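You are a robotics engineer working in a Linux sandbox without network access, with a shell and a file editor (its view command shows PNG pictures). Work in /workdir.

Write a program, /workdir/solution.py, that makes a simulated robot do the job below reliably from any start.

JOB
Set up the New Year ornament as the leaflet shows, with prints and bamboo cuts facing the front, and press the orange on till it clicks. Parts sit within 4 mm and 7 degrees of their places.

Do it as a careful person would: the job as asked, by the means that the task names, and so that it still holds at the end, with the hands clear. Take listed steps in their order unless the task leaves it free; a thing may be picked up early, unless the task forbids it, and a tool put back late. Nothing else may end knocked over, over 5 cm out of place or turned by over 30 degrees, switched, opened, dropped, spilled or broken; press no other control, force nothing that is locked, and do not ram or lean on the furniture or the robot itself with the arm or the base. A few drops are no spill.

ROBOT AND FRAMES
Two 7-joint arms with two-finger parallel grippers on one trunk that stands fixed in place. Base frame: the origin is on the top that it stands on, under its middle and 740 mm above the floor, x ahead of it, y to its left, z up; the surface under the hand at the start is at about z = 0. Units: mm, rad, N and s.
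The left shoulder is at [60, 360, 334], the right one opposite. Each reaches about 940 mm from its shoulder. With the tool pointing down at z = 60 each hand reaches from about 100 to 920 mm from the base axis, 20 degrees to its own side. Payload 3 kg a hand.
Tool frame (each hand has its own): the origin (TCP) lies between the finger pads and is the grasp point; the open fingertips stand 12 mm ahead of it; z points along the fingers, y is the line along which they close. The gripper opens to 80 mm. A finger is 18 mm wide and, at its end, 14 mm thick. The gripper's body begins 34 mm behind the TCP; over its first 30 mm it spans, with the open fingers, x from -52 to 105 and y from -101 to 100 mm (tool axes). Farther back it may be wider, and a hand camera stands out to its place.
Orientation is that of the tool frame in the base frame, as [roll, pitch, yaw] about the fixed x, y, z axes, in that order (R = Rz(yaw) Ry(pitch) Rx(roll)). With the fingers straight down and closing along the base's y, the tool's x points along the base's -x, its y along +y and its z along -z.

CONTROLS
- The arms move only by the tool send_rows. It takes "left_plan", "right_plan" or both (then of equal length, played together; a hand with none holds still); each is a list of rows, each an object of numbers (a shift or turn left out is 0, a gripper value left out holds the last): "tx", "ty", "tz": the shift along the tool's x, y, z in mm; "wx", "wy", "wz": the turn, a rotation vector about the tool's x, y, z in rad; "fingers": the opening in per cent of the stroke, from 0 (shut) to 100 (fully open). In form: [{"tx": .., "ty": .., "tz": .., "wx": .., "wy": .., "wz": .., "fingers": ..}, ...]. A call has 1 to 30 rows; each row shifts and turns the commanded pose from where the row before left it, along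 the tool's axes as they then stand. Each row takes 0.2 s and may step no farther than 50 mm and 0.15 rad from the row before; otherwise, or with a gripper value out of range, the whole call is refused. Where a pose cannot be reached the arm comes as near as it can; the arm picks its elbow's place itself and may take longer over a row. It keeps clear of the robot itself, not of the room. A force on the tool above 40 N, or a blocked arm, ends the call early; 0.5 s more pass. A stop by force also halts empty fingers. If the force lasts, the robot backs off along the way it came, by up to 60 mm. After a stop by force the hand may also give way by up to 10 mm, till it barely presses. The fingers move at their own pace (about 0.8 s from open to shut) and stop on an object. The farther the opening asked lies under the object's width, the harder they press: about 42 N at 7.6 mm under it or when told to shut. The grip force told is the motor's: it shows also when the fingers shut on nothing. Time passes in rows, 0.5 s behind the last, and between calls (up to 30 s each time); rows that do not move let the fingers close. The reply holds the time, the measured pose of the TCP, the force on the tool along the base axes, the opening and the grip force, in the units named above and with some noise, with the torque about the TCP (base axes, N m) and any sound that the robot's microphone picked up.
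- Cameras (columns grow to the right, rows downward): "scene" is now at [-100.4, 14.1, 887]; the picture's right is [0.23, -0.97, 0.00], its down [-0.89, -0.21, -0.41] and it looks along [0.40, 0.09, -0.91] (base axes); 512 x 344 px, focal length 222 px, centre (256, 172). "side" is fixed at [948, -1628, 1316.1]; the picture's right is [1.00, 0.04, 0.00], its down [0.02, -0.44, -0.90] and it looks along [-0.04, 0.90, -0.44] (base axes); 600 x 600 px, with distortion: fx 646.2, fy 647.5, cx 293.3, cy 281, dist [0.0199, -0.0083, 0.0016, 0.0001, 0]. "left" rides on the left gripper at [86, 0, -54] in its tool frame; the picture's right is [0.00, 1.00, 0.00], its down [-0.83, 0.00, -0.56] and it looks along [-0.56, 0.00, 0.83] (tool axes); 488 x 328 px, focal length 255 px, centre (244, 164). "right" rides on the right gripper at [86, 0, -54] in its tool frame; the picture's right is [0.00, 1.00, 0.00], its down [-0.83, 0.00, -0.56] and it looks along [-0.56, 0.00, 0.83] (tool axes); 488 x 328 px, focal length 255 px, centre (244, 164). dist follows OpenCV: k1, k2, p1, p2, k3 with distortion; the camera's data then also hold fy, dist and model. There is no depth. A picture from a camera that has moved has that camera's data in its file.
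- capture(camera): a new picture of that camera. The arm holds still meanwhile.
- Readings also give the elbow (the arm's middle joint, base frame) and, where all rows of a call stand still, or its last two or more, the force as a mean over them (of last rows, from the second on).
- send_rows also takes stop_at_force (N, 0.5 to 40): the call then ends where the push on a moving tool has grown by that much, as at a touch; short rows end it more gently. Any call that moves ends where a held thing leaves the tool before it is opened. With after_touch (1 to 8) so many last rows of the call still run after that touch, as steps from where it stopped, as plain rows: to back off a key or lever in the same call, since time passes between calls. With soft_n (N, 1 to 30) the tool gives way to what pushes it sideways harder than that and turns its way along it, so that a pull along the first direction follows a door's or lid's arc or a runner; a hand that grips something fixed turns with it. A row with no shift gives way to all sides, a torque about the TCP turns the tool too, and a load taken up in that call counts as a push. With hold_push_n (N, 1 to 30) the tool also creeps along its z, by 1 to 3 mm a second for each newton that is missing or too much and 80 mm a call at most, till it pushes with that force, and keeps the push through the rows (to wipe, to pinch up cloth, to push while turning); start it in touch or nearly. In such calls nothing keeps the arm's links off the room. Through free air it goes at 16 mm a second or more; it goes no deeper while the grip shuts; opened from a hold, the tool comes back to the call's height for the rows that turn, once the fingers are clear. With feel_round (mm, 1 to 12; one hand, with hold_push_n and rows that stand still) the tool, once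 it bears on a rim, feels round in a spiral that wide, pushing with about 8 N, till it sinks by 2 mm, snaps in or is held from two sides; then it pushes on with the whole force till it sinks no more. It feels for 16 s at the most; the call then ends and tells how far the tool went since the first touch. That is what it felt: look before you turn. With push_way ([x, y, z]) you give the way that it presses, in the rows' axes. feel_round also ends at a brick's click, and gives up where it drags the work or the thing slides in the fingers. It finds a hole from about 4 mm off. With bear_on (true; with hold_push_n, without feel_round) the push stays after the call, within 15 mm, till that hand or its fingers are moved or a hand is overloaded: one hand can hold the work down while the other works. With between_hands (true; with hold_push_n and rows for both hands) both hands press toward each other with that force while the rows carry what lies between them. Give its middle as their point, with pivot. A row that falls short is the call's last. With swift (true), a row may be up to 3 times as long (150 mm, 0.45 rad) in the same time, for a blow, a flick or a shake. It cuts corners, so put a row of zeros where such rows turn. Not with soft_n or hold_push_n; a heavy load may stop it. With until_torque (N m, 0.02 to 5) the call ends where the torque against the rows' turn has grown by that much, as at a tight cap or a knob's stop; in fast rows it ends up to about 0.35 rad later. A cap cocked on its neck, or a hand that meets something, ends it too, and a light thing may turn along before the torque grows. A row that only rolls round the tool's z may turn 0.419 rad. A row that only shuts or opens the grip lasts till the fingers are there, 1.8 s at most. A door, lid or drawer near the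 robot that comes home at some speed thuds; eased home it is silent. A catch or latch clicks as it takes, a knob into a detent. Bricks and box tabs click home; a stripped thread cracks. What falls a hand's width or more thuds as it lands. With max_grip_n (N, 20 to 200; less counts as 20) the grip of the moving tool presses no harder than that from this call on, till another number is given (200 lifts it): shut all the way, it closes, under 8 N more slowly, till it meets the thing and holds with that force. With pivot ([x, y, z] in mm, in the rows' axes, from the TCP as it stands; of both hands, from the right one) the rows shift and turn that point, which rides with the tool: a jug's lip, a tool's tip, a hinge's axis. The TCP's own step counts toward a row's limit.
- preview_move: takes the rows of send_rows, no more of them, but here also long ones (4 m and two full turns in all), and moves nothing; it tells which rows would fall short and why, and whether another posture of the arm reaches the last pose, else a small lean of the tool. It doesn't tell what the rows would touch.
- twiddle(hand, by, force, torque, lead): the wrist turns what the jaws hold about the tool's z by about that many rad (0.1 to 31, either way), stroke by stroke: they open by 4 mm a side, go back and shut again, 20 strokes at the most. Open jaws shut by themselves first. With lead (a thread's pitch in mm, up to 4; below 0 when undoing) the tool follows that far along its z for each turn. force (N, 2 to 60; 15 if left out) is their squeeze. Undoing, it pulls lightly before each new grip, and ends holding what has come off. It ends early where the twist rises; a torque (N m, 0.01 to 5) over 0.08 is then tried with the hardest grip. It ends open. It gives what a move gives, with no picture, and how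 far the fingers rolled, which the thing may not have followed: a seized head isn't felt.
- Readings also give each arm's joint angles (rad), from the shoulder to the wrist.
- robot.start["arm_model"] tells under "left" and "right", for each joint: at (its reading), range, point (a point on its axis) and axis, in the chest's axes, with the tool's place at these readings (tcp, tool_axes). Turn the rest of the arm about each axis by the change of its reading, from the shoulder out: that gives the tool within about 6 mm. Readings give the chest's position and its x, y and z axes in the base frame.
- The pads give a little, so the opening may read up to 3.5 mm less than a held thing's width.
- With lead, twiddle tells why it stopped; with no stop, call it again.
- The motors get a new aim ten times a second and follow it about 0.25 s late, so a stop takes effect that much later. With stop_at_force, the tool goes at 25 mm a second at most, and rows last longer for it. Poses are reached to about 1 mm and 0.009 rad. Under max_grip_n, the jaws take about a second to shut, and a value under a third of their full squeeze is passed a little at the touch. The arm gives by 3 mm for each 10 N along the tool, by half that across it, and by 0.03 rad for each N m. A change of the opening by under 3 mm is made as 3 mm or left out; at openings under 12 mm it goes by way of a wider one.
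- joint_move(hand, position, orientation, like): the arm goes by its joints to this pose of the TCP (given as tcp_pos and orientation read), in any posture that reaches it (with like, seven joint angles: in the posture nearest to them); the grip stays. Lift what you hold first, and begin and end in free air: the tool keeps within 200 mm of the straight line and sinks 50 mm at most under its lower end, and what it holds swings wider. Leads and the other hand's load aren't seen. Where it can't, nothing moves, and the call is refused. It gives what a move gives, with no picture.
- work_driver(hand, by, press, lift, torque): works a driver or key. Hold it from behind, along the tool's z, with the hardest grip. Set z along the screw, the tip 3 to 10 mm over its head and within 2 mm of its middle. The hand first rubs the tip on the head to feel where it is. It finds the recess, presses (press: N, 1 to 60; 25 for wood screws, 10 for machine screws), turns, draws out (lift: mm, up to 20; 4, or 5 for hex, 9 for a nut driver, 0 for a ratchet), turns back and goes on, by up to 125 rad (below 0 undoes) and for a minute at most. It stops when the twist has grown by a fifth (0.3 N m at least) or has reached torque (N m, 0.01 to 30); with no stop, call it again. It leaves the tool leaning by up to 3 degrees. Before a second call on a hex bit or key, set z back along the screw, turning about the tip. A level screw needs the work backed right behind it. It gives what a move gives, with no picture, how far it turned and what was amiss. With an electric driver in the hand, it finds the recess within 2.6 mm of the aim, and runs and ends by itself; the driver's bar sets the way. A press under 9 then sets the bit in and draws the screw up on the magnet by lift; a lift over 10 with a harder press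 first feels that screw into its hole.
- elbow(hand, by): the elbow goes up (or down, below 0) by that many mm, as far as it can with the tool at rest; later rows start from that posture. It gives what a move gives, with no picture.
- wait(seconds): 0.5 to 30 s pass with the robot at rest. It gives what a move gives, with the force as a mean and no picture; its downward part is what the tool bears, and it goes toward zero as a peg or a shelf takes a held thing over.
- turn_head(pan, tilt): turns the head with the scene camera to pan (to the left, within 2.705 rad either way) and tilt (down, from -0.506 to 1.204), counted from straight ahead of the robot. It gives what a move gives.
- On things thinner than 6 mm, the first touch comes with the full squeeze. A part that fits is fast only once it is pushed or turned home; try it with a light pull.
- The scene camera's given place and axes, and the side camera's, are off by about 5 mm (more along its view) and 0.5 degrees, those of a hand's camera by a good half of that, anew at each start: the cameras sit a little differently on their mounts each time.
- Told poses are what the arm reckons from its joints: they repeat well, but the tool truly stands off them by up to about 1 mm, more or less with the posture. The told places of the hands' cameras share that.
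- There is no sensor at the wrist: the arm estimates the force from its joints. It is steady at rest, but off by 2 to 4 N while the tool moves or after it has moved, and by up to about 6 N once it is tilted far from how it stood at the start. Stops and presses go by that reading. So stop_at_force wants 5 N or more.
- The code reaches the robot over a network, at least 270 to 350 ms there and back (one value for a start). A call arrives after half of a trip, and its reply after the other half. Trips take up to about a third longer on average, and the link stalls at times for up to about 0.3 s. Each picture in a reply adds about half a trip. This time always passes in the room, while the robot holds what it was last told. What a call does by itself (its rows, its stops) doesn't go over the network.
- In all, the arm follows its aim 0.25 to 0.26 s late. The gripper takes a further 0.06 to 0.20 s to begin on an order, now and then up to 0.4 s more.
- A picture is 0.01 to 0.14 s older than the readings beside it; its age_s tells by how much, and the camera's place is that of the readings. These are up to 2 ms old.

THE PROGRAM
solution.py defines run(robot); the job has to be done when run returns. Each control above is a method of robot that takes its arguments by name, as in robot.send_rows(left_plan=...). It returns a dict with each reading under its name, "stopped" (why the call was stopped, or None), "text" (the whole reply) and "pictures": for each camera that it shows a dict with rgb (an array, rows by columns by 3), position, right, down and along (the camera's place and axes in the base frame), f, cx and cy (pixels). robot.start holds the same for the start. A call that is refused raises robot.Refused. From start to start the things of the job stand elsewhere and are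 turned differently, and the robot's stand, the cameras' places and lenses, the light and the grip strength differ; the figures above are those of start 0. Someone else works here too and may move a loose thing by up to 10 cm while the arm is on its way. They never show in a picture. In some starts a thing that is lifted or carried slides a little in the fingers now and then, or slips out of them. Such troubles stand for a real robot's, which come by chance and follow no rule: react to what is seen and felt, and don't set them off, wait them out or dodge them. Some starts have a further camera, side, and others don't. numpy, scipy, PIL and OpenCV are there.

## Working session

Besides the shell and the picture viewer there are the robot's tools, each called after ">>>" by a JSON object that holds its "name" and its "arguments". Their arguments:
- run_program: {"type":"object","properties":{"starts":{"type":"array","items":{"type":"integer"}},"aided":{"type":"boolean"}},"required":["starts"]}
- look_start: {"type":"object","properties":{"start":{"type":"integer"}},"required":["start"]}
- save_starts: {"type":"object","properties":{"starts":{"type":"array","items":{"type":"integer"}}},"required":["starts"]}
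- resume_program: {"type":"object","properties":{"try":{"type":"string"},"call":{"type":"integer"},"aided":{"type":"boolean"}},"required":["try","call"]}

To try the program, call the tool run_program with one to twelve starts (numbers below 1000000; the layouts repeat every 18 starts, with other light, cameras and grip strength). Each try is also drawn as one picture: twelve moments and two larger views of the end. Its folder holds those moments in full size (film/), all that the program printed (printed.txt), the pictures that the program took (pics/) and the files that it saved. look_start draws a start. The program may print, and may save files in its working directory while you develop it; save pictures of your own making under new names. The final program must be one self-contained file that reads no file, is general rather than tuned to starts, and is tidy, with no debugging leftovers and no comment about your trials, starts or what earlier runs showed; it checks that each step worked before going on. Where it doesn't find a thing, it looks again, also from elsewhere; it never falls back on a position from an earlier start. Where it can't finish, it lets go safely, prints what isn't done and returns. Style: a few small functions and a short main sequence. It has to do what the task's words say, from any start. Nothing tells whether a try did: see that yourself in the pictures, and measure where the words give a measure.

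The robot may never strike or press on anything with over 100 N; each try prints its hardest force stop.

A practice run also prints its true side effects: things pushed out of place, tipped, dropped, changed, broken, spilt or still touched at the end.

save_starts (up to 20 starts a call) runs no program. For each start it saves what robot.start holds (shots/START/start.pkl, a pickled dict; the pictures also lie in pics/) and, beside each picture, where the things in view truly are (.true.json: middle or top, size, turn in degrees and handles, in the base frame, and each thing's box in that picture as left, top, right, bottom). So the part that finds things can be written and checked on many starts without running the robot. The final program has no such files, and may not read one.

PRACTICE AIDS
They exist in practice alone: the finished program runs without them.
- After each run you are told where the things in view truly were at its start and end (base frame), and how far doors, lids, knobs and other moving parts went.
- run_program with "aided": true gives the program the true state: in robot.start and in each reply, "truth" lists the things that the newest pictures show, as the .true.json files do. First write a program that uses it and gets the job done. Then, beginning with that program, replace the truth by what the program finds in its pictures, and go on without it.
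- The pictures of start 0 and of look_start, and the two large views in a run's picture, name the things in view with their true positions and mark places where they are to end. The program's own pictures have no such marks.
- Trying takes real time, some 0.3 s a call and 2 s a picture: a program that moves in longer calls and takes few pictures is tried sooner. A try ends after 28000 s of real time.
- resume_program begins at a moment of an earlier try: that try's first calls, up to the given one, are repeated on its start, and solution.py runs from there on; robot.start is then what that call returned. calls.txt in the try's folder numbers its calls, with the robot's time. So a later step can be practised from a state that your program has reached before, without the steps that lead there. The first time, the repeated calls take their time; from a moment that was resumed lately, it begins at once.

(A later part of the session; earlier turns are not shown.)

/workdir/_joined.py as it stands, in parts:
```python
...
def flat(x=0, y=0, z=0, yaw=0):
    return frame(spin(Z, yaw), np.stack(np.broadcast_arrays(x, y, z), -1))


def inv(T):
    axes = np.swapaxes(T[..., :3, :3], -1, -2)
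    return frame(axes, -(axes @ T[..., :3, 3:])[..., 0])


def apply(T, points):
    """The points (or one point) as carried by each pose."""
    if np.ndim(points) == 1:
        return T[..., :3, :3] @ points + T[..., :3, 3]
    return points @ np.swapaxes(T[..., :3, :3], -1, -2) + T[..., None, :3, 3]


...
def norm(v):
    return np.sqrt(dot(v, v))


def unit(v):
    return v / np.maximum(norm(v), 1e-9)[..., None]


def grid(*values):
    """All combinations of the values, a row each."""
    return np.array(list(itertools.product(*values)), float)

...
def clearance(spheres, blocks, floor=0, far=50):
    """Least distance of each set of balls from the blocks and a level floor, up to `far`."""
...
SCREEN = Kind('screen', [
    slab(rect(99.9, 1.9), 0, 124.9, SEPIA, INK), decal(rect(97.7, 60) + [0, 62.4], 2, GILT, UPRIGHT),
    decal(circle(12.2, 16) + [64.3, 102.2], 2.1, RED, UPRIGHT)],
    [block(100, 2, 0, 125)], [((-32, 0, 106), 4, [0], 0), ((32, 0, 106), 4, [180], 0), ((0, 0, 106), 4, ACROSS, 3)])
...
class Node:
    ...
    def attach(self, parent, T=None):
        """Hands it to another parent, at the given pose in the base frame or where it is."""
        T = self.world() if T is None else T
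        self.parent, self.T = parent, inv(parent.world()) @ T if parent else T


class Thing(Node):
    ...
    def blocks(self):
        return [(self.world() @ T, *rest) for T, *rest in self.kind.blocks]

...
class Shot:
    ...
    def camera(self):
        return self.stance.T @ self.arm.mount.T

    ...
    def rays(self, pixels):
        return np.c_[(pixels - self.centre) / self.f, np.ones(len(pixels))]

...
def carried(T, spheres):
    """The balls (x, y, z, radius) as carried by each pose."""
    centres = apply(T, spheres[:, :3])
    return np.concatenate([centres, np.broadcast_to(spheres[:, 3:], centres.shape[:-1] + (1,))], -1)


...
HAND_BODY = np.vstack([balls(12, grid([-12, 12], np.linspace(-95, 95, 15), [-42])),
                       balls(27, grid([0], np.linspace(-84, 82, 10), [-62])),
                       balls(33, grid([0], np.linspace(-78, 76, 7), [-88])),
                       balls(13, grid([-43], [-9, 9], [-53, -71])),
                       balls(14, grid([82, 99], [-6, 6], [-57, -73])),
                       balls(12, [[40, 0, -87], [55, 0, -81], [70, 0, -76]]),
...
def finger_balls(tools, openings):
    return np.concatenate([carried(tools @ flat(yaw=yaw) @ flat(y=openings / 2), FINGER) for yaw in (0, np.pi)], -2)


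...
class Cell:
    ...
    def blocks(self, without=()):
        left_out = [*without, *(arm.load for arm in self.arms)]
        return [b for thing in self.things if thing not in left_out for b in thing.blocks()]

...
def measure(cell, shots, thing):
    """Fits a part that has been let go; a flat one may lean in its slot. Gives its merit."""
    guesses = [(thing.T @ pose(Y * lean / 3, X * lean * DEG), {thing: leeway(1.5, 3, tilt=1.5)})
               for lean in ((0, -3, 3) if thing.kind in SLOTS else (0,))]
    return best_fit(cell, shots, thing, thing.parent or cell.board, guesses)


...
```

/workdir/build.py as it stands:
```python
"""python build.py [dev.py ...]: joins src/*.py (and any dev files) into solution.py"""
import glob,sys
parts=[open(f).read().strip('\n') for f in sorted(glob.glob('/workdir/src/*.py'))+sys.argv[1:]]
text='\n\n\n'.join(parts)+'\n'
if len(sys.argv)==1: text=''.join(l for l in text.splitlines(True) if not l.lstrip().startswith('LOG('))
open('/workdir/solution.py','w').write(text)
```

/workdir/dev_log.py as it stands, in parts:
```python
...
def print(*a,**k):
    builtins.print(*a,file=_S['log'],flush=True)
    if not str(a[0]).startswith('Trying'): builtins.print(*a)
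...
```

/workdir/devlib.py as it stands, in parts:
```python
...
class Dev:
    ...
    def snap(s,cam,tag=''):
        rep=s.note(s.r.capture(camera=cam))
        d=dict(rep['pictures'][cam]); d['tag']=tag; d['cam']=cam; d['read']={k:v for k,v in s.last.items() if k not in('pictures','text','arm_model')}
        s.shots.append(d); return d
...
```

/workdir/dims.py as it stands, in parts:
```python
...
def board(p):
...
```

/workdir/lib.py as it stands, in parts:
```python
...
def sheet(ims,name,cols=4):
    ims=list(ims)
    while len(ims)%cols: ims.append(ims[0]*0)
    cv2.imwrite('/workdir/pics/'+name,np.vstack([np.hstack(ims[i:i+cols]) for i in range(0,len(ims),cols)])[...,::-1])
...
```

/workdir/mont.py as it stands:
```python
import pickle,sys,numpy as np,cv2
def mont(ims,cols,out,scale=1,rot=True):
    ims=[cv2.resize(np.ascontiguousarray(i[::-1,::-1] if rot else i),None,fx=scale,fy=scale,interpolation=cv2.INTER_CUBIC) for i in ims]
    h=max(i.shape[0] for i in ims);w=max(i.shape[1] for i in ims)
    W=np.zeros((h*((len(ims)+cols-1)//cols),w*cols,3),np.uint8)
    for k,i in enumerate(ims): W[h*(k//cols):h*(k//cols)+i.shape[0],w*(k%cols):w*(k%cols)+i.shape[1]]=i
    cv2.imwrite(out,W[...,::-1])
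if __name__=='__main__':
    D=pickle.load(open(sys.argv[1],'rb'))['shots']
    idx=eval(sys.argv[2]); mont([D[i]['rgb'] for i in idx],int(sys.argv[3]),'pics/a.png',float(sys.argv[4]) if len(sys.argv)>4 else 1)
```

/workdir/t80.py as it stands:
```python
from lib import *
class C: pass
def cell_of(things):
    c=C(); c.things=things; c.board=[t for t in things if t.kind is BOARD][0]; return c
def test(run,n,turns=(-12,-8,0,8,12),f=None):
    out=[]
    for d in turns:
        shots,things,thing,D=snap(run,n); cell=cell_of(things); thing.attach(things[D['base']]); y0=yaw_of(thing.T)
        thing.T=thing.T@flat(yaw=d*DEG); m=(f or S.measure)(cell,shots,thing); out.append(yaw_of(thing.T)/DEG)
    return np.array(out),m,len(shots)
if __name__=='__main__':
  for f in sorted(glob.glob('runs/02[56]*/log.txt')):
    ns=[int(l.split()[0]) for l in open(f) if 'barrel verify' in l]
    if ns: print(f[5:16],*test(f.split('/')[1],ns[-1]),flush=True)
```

View /workdir/runs/033_start131/film.png

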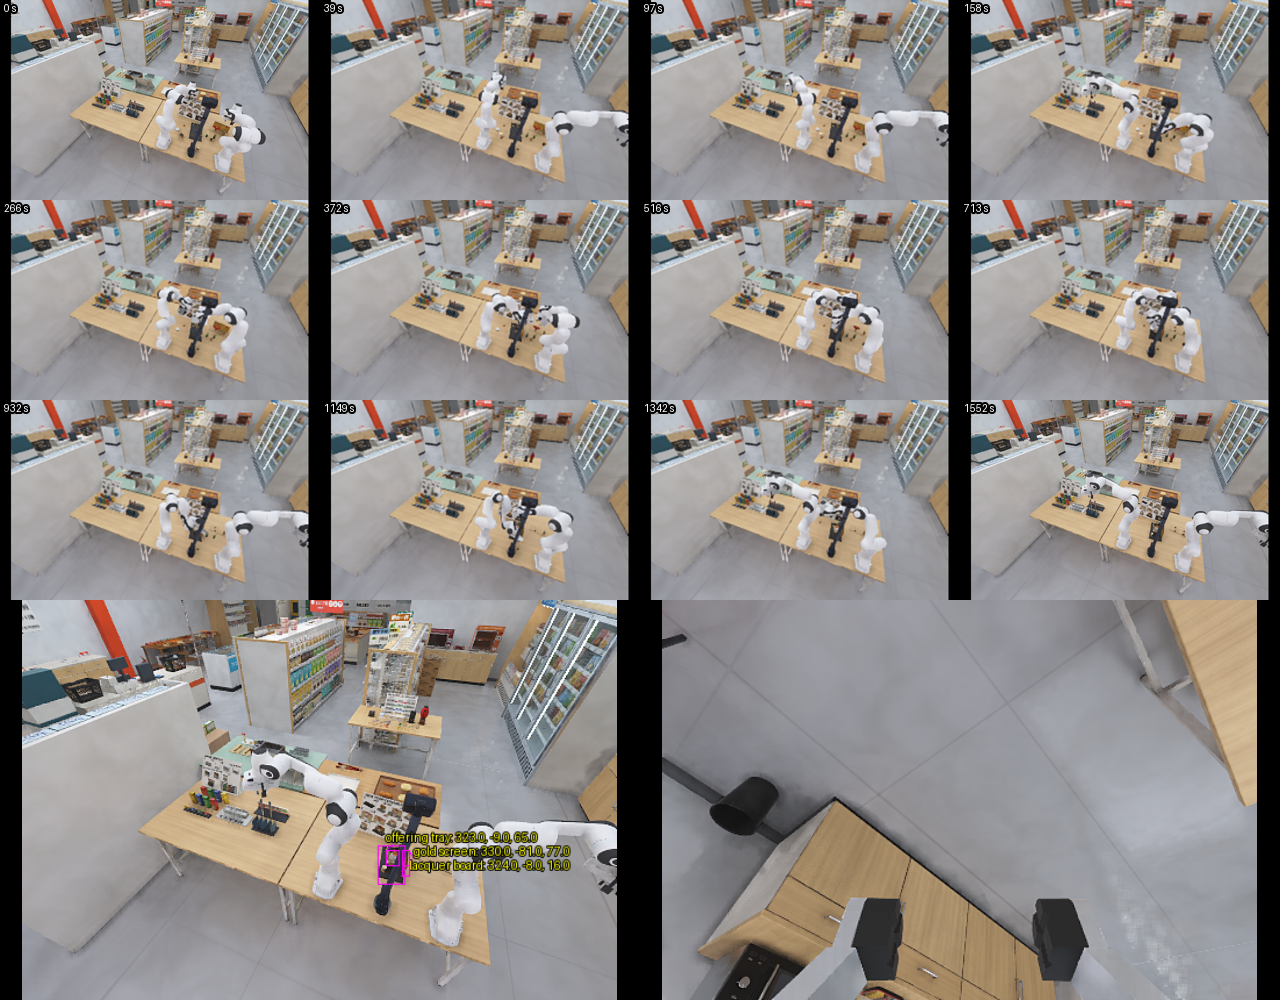

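```bash
cd /workdir && export OMP_NUM_THREADS=1 OPENBLAS_NUM_THREADS=1 && cat > t130.py <<'E'
from t92 import *
from t80 import cell_of
for run in sorted(sum([glob.glob('runs/'+a) for a in sys.argv[2:]],[])):
  run=run[5:]; lines=[l for l in open(f'runs/{run}/log.txt') if any('tray '+w in l for w in sys.argv[1].split(','))]
  print(run,[' '.join(l.split()[5:11]) for l in open(f'runs/{run}/log.txt') if 'tray gripped' in l])
  for l in lines:
        n=int(l.split()[0]); shots,things,thing,D=snap(run,n); cell=cell_of(things); sc=[t for t in things if t.kind is SCREEN][0]; sc.attach(cell.board); sc.T=flat(0,70,14)
        tool=shots[0].rec['tool']; c=clearance(carried(tool,HAND_BODY)[:,None],sc.blocks(),-np.inf,500); f=clearance(finger_balls(tool,shots[0].rec['width']),sc.blocks(),-np.inf,500); B=inv(cell.board.T)@tool
        m=measure(cell,shots,sc); print('  ',n,l.split()[4],'%.2f'%m,'lean %.1f'%(sc.T[1,2]*57),'hand %.1f'%c.min(),HAND_BODY[c.argmin()],'fingers %.1f'%f,'tcp',B[:3,3].round(),'z',B[:3,2],'x',B[:3,0])
E
python t130.py watch,verify 033_start125 033_start130 033_start131 027_start93| tr -s ' '
```

```text
027_start93 ['left 2.3 of 3.0 pitch 10']
 31 watch 1.29 lean -0.5 hand 76.3 [-12. -95. -42. 12.] fingers 107.7 tcp [ -1. -48. 186.] z [ 0.17 -0. -0.99] x [0.99 0. 0.17]
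 32 watch 1.07 lean -0.7 hand 9.7 [-12. -95. -42. 12.] fingers 88.5 tcp [ 1. -48. 104.] z [ 0.17 0. -0.99] x [0.99 0.01 0.17]
 33 watch 1.23 lean -0.8 hand 7.1 [ 0. -84. -62. 27.] fingers 88.6 tcp [ 1. -48. 89.] z [ 0.17 0. -0.99] x [0.99 0.01 0.17]
 35 watch 1.22 lean 2.2 hand 5.0 [ 0. -84. -62. 27.] fingers 88.3 tcp [ 1. -48. 78.] z [ 0.17 0. -0.99] x [0.99 0.01 0.17]
 36 verify 1.14 lean 1.5 hand 19.9 [-12. -95. -42. 12.] fingers 82.2 tcp [ 1. -48. 124.] z [ 0.17 0. -0.99] x [0.99 0. 0.17]
033_start125 ['right 2.4 of 3.0 pitch 0']
 26 watch 1.40 lean -0.3 hand 89.6 [-43. 9. -53. 13.] fingers 69.8 tcp [-49. -0. 186.] z [ 0. -0. -1.] x [ 0.01 -1. 0. ]
 27 watch 1.10 lean 0.1 hand 17.5 [-43. 9. -53. 13.] fingers 58.7 tcp [-49. -0. 104.] z [ 0. -0. -1.] x [-0. -1. 0.]
 28 watch 0.77 lean -0.7 hand 12.1 [-43. 9. -53. 13.] fingers 58.8 tcp [-49. -0. 88.] z [ 0. -0. -1.] x [-0. -1. 0.]
 30 watch 0.76 lean 2.4 hand 11.8 [-43. 9. -53. 13.] fingers 58.6 tcp [-49. 0. 77.] z [ 0. -0. -1.] x [-0. -1. 0.]
 31 verify 1.42 lean 3.3 hand 32.4 [-43. 9. -53. 13.] fingers 59.1 tcp [-48. -0. 124.] z [ 0. -0. -1.] x [-0. -1. 0.]
033_start130 ['right 2.3 of 3.0 pitch 0']
 26 watch 1.40 lean -0.3 hand 89.8 [-43. 9. -53. 13.] fingers 70.5 tcp [-49. -1. 186.] z [ 0. -0. -1.] x [ 0. -1. 0.]
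 27 watch 1.30 lean -0.7 hand 17.5 [-43. 9. -53. 13.] fingers 58.4 tcp [-49. 0. 104.] z [ 0. -0. -1.] x [-0. -1. 0.]
 28 watch 1.16 lean -0.6 hand 11.4 [-43. 9. -53. 13.] fingers 58.1 tcp [-49. 0. 89.] z [ 0. -0. -1.] x [-0. -1. 0.]
 30 watch 1.03 lean -0.0 hand 11.5 [-43. 9. -53. 13.] fingers 58.3 tcp [-48. 0. 78.] z [ 0. -0. -1.] x [-0. -1. 0.]
 31 verify 1.41 lean 2.7 hand 31.9 [-43. 9. -53. 13.] fingers 58.0 tcp [-48. 1. 124.] z [ 0. -0. -1.] x [-0. -1. 0.]
033_start131 ['left 2.2 of 3.0 pitch 0']
 26 watch 1.41 lean -0.3 hand 89.7 [-43. -9. -53. 13.] fingers 69.6 tcp [-49. 0. 186.] z [-0. -0. -1.] x [-0. -1. 0.]
 27 watch 1.09 lean 0.1 hand 17.3 [-43. -9. -53. 13.] fingers 58.4 tcp [-49. 0. 104.] z [-0. -0. -1.] x [-0. -1. 0.]
 28 watch 0.88 lean -0.2 hand 11.3 [-43. 9. -53. 13.] fingers 57.9 tcp [-49. 1. 89.] z [-0. -0. -1.] x [-0. -1. 0.]
 30 watch 1.10 lean 3.5 hand 11.0 [-43. -9. -53. 13.] fingers 57.9 tcp [-49. 1. 78.] z [-0. -0. -1.] x [ 0. -1. 0.]
 31 verify 1.45 lean 3.4 hand 31.4 [-43. -9. -53. 13.] fingers 57.3 tcp [-49. 2. 124.] z [-0. -0. -1.] x [-0. -1. 0.]
```

```bash
cd /workdir && export OMP_NUM_THREADS=1 OPENBLAS_NUM_THREADS=1 && python t130.py verify "033_*" "028_*" "027_*" "026_*" | tr -s ' ' | tr -d '\n' | sed 's/0[23][0-9]_start/\n/g; s/hand.*\?fingers/&/' | sed -E "s/ of [0-9.]+//; s/ [0-9]+ verify [0-9.]+//; s/hand [^]]*\] fingers [0-9.]+//" | cut -c1-130
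```

```text
73 ['right 10.8 pitch 40'] lean -0.1  tcp [ -0. -7. 127.] z [-0.03 0.65 -0.76] x [-0.04 0.76 0.65]
75 ['left 2.4 pitch -10'] lean -0.3  tcp [-48. -0. 124.] z [-0. 0.17 -0.99] x [ 0.01 -0.99 -0.17]
79 ['left 2.7 pitch 50'] lean 0.0  tcp [ -1. -48. 149.] z [-0.76 0. -0.64] x [-0.64 0. 0.76]
80 ['right 2.9 pitch 50'] lean -0.1  tcp [-49. -0. 129.] z [ 0.01 0.77 -0.64] x [0. 0.64 0.77]
83 ['left 2.2 pitch -20'] lean -0.4  tcp [ 49. -0. 125.] z [ 0. 0.35 -0.94] x [-0.01 -0.94 -0.35]
84 ['left 11.0 pitch 0'] lean -0.3  tcp [ -0. -6. 124.] z [ 0. 0. -1.] x [-0.5 -0.87 -0. ]
85 ['left 10.8 pitch -20'] lean -0.0  tcp [ -1. -6. 125.] z [ 0.22 0.27 -0.94] x [-0.6 -0.72 -0.35]
86 ['left 2.4 pitch 0'] lean 2.1  tcp [-49. -0. 125.] z [ 0.02 0.01 -1. ] x [ 0. -1. -0.01]
88 ['left 2.3 pitch -30'] lean -0.2  tcp [ 49. -1. 129.] z [ 0. 0.5 -0.86] x [-0.01 -0.86 -0.5 ]
89 ['right 2.2 pitch 0'] lean 0.3  tcp [-49. 0. 124.] z [-0. 0. -1.] x [ 0.01 -1. -0. ]
90 ['right 2.3 pitch -20'] lean 1.2  tcp [ -0. -48. 125.] z [ 0.34 -0. -0.94] x [-0.94 0. -0.34]
92 ['right 2.1 pitch 0'] lean 0.1  tcp [-48. 1. 124.] z [ 0.01 0. -1. ] x [ 0.01 -1. -0. ]
100 ['left 2.9 pitch 50'] lean -0.1  tcp [-48. -0. 130.] z [ 0. 0.77 -0.64] x [0. 0.64 0.77]
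101 ['left 2.3 pitch -20'] lean -0.3  tcp [ 49. -0. 125.] z [-0.01 0.34 -0.94] x [ 0. -0.94 -0.34]
102 ['left 2.2 pitch 0'] lean -0.2  tcp [ -1. -48. 124.] z [-0. 0. -1.] x [ 1. 0. -0.]
104 ['left 2.2 pitch 0'] lean -0.2  tcp [-48. 0. 124.] z [-0. 0. -1.] x [ 0. -1. -0.]
105 ['left 2.2 pitch 0'] lean -2.1  tcp [ 2. -48. 124.] z [ 0.01 -0. -1. ] x [-1. -0. -0.01]
107 ['right 2.3 pitch 0'] lean 0.1  tcp [-49. -1. 124.] z [ 0. 0. -1.] x [ 0. -1. -0.]
108 ['right 2.4 pitch -20'] lean -1.3  tcp [ -2. -48. 125.] z [ 0.34 0.01 -0.94] x [-0.94 0. -0.34]
93 ['left 2.3 pitch 10'] lean 1.5  tcp [ 1. -48. 124.] z [ 0.17 0. -0.99] x [0.99 0. 0.17]
94 ['right 2.2 pitch 0'] lean -0.4  tcp [-49. -1. 124.] z [ 0. -0. -1.] x [-0. -1. 0.]
95 ['left 2.0 pitch 0'] lean -0.3  tcp [-47. -1. 124.] z [ 0. -0. -1.] x [ 0. -1. 0.]
96 ['left 2.2 pitch 0'] lean 0.1  tcp [ 0. -49. 124.] z [ 0. 0. -1.] x [1. 0. 0.]
99 ['left 2.3 pitch -10'] lean -0.2  tcp [-49. -0. 124.] z [ 0. 0.17 -0.99] x [-0. -0.99 -0.17]
111 ['left 2.5 pitch 10'] lean -0.8  tcp [ 1. -48. 124.] z [ 0.18 0. -0.98] x [0.98 0. 0.18]
112 ['right 2.1 pitch 0'] lean 0.1  tcp [-48. -1. 124.] z [-0. -0. -1.] x [ 0. -1. 0.]
113 ['left 2.3 pitch 0'] lean -0.0  tcp [-49. 1. 124.] z [-0. 0. -1.] x [-0.01 -1. -0. ]
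114 ['left 11.1 pitch 0'] lean 0.3  tcp [ -1. -5. 124.] z [-0. 0. -1.] x [ 0.5 -0.87 -0. ]
115 ['left 10.9 pitch 30'] lean -0.1  tcp [ -0. -5. 126.] z [-0.32 0.38 -0.87] x [-0.56 0.66 0.5 ]
116 ['right 2.9 pitch 50'] lean -0.0  tcp [-48. -1. 129.] z [ 0. 0.77 -0.64] x [0. 0.64 0.77]
117 ['left 2.4 pitch -10'] lean -0.1  tcp [-49. -0. 124.] z [-0. 0.17 -0.99] x [-0. -0.99 -0.17]
118 ['left 2.9 pitch 50'] lean -0.0  tcp [-49. 1. 129.] z [ 0. 0.76 -0.65] x [0. 0.65 0.76]
119 ['left 2.4 pitch -20'] lean -0.2  tcp [ 48. -0. 125.] z [ 0. 0.34 -0.94] x [-0. -0.94 -0.34]
120 ['left 2.4 pitch 0'] lean -0.3  tcp [ -1. -48. 124.] z [-0. 0. -1.] x [ 1. -0. -0.]
121 ['left 11.0 pitch 10'] lean 0.2  tcp [ -0. -5. 144.] z [-0.03 -0.17 -0.98] x [-0.17 -0.97 0.17]
122 ['left 2.3 pitch 0'] lean -0.3  tcp [-49. 0. 124.] z [ 0. -0. -1.] x [-0. -1. 0.]
123 ['left 2.5 pitch -10'] lean 0.3  tcp [ -0. -48. 124.] z [-0.17 -0. -0.99] x [ 0.99 0. -0.17]
124 ['left 2.5 pitch 40'] lean -0.1  tcp [ 1. -49. 147.] z [-0.64 0. -0.77] x [-0.77 0. 0.64]
125 ['right 2.4 pitch 0'] lean 3.3  tcp [-48. -0. 124.] z [ 0. -0. -1.] x [-0. -1. 0.]
126 ['right 2.7 pitch -20'] lean -0.4  tcp [ -0. -48. 125.] z [ 0.35 0.01 -0.94] x [-0.94 -0. -0.35]
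127 ['right 10.8 pitch 40', 'right 11.0 of 12.0 pitch 40'] lean -0.1  tcp [ 0. -6. 127.] z [ 0. 0.65 -0.76] x [0. 0.76 0.65]
128 ['right 2.1 pitch 0'] lean -0.0  tcp [-48. 0. 124.] z [-0. 0. -1.] x [-0. -1. -0.]
129 ['left 2.2 pitch 0'] lean -0.1  tcp [-48. 1. 124.] z [ 0. 0.01 -1. ] x [ 0. -1. -0.01]
130 ['right 2.3 pitch 0'] lean 2.7  tcp [-48. 1. 124.] z [ 0. -0. -1.] x [-0. -1. 0.]
131 ['left 2.2 pitch 0'] lean 3.4  tcp [-49. 2. 124.] z [-0. -0. -1.] x [-0. -1. 0.]
132 ['left 2.2 pitch 0'] lean -0.2  tcp [ 49. 0. 124.] z [ 0. 0. -1.] x [ 0. -1. -0.]
133 ['left 2.4 pitch 30'] lean -0.0  tcp [ 48. 0. 126.] z [-0. 0.5 -0.87] x [-0. 0.87 0.5 ]
134 ['right 3.0 pitch 50'] lean -0.1  tcp [-48. -1. 129.] z [ 0. 0.77 -0.64] x [0. 0.64 0.77]
```

```bash
cd /workdir && export OMP_NUM_THREADS=1 OPENBLAS_NUM_THREADS=1 && cat > t131.py <<'E'
"""the watcher's view with the working hand's balls"""
from lib import *
ims=[]
for arg in sys.argv[1:]:
  run,ns=arg.split(':')
  for n in ns.split(','):
    shots,things,thing,D=snap(run,int(n)); s=shots[1]; k=1.4
    im=cv2.resize(np.clip(s.image,0,255).astype(np.uint8),None,fx=k,fy=k,interpolation=cv2.INTER_CUBIC); mask=np.zeros(im.shape[:2],np.uint8)
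    px=grid(range(im.shape[0]),range(im.shape[1]))[:,::-1]/k; rays=unit(s.rays(px))
    for b in carried(inv(s.camera())@shots[0].stance.T,HAND_BODY): mask|=((norm(np.cross(rays,b[:3]))<b[3])&(rays@b[:3]>0)).reshape(mask.shape)
    cv2.drawContours(im,cv2.findContours(mask,0,1)[0],-1,(255,0,255),1); ims.append(im[::-1,::-1])
sheet(ims,'a.png',2)
E
python t131.py 033_start131:30 033_start125:30 033_start130:30 027_start93:35
```

```text
(no output)
```

View /workdir/pics/a.png

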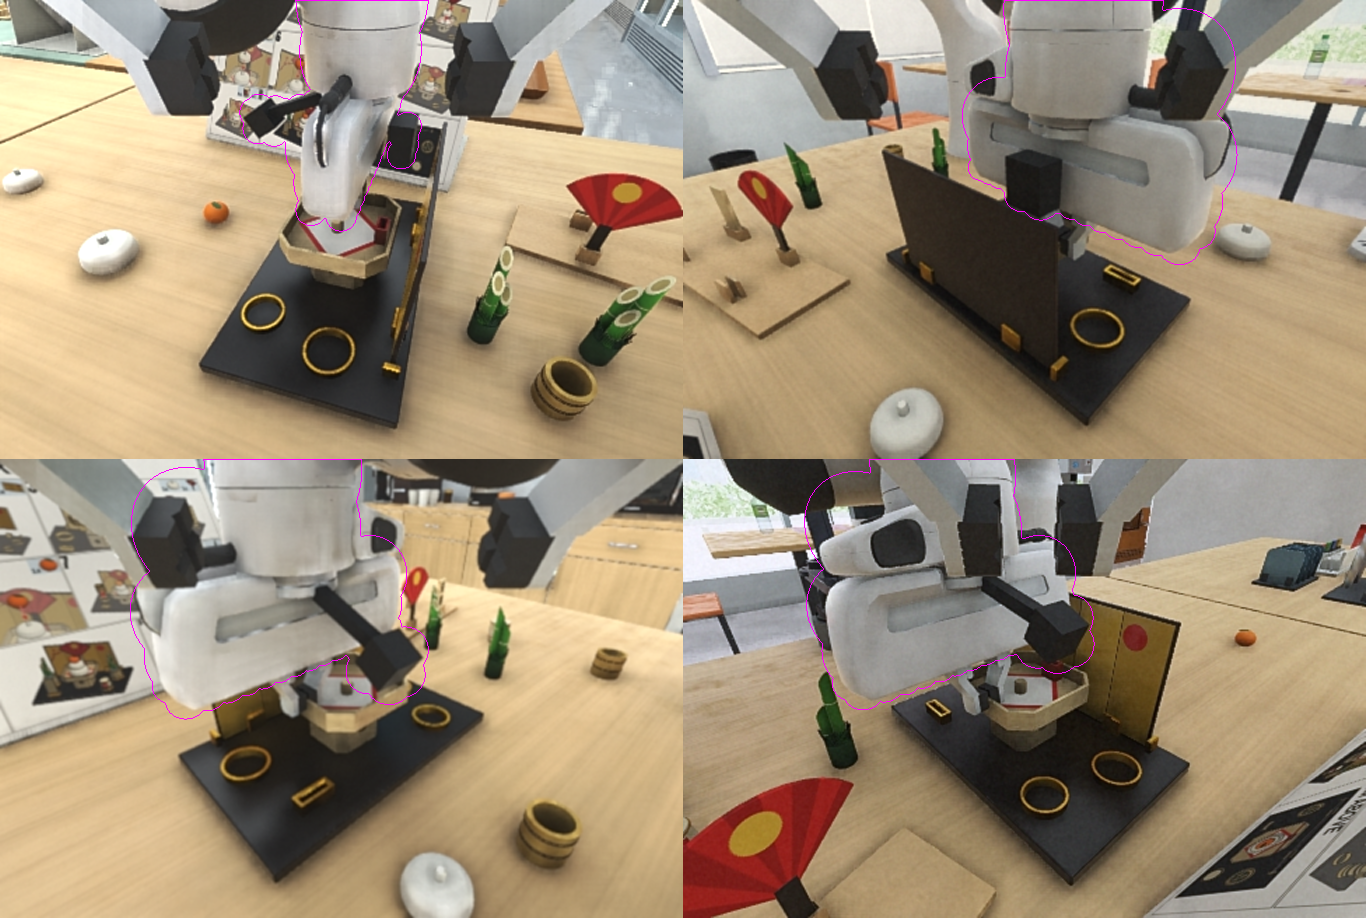

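```bash
cd /workdir && export OMP_NUM_THREADS=1 OPENBLAS_NUM_THREADS=1 && cat > t132.py <<'E'
from t92 import *
from t80 import cell_of
for run in sorted(sum([glob.glob('runs/'+a) for a in sys.argv[1:]],[])):
    run=run[5:]; R=[]; F=[]
    for l in open(f'runs/{run}/log.txt'):
        if any(w+' verify ' in l for w in('mochi','orange','bamboo')):
            n=int(l.split()[0]); shots,things,thing,D=snap(run,n); cell=cell_of(things); sc=[t for t in things if t.kind is SCREEN][0]; sc.attach(cell.board); sc.T=flat(0,70,14)
            m=measure(cell,shots,sc); R.append([sc.T[1,3]-70,sc.T[1,2]*57,apply(sc.T,sc.shape.middle)[1]-70])
    g=[' '.join(l.split()[5:11:5]) for l in open(f'runs/{run}/log.txt') if 'screen gripped' in l]
    if R: print(run[9:],int(run[9:])%18,g[-1],np.median(R,0).round(1),flush=True)
E
(python t132.py "033_*" "028_*" > o1.txt & python t132.py "027_*" "026_*" > o2.txt; wait); cat o1.txt o2.txt | tr -s ' ' | sort -k2 -n | tr '\n' ';'
```

```text
028_start122 gain 1.00 0.99 ;108 0 right 10 [-0.2 -0.1 -0.4];126 0 right 10 [-0.3 -0.1 -0.5];90 0 right 10 [-0.1 1.7 1.9];127 1 right 10 [ 0.6 -0.2 0.4];73 1 right 10 [ 0.5 -0.2 0.1];128 2 right 10 [ 0.3 -0.1 0.2];92 2 right 10 [ 0.1 -0.1 -0.1];111 3 right 10 [ 0.3 -0.1 0.1];129 3 right 10 [ 0.2 -0.1 0. ];75 3 right 10 [ 0.5 -0.1 0.4];93 3 right 10 [-0.2 3.1 3.2];112 4 right 10 [-0. -0.1 -0.3];130 4 right 10 [-0.3 3.3 3.1];94 4 right 10 [ 0.1 -0.1 -0. ];113 5 left 10 [ 0.2 -0.2 -0.1];131 5 left 10 [-0.2 3.4 3.5];95 5 left 10 [ 0.4 -0.1 0.2];114 6 right 10 [ 0. -0.1 -0.2];132 6 right 10 [ 0.2 -0.2 -0. ];96 6 right 10 [-0. -0.1 -0.2];115 7 left 10 [ 0. -0.1 -0.2];133 7 left 10 [ 0.2 -0.1 0.1];79 7 left 10 [-0.1 -0. -0.3];116 8 left 10 [ 0.3 -0.1 0. ];134 8 left 10 [ 0.2 -0.1 -0.1];80 8 left 10 [ 0.1 -0.1 -0.3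];117 9 right 10 [ 0.2 -0.1 -0. ];99 9 right 10 [ 0.4 -0.2 0.1];100 10 left 10 [-0.2 -0.1 -0.3];118 10 left 10 [ 0.1 -0.2 -0.1];101 11 left 10 [-0.2 -0. -0.3];119 11 left 10 [-0. -0.2 -0.3];83 11 left 10 [-0.2 -0. -0.5];102 12 right 10 [ 0.4 -0.1 0.2];120 12 right 10 [ 0. -0.1 -0.1];84 12 right 10 [ 0.4 -0.2 0. ];121 13 left 10 [-0. -0.1 -0.2];85 13 left 10 [-0. -0.1 -0.2];104 14 right 10 [-0.2 0.1 -0.2];122 14 right 10 [ 0. -0. -0.3];86 14 right 10 [0.1 2.4 2.6];105 15 right 10 [ 0.3 -2.2 -2.3];123 15 right 10 [-0. -0.1 -0.1];124 16 right 10 [-0.1 -0.1 -0.2];88 16 right 10 [ 0.2 -0. 0.1];107 17 right 10 [-0.2 -0.1 -0.4];125 17 right 10 [-0.3 3.1 3.2];89 17 right 10 [-0. -0.1 -0.2];
```

```bash
cd /workdir && export OMP_NUM_THREADS=1 OPENBLAS_NUM_THREADS=1 && pkill -f t124.py; python t34.py 9 && python build.py dev_log.py && cp -r src old/src_035
```

```text
layout 9
   360 moves, 42 s
```

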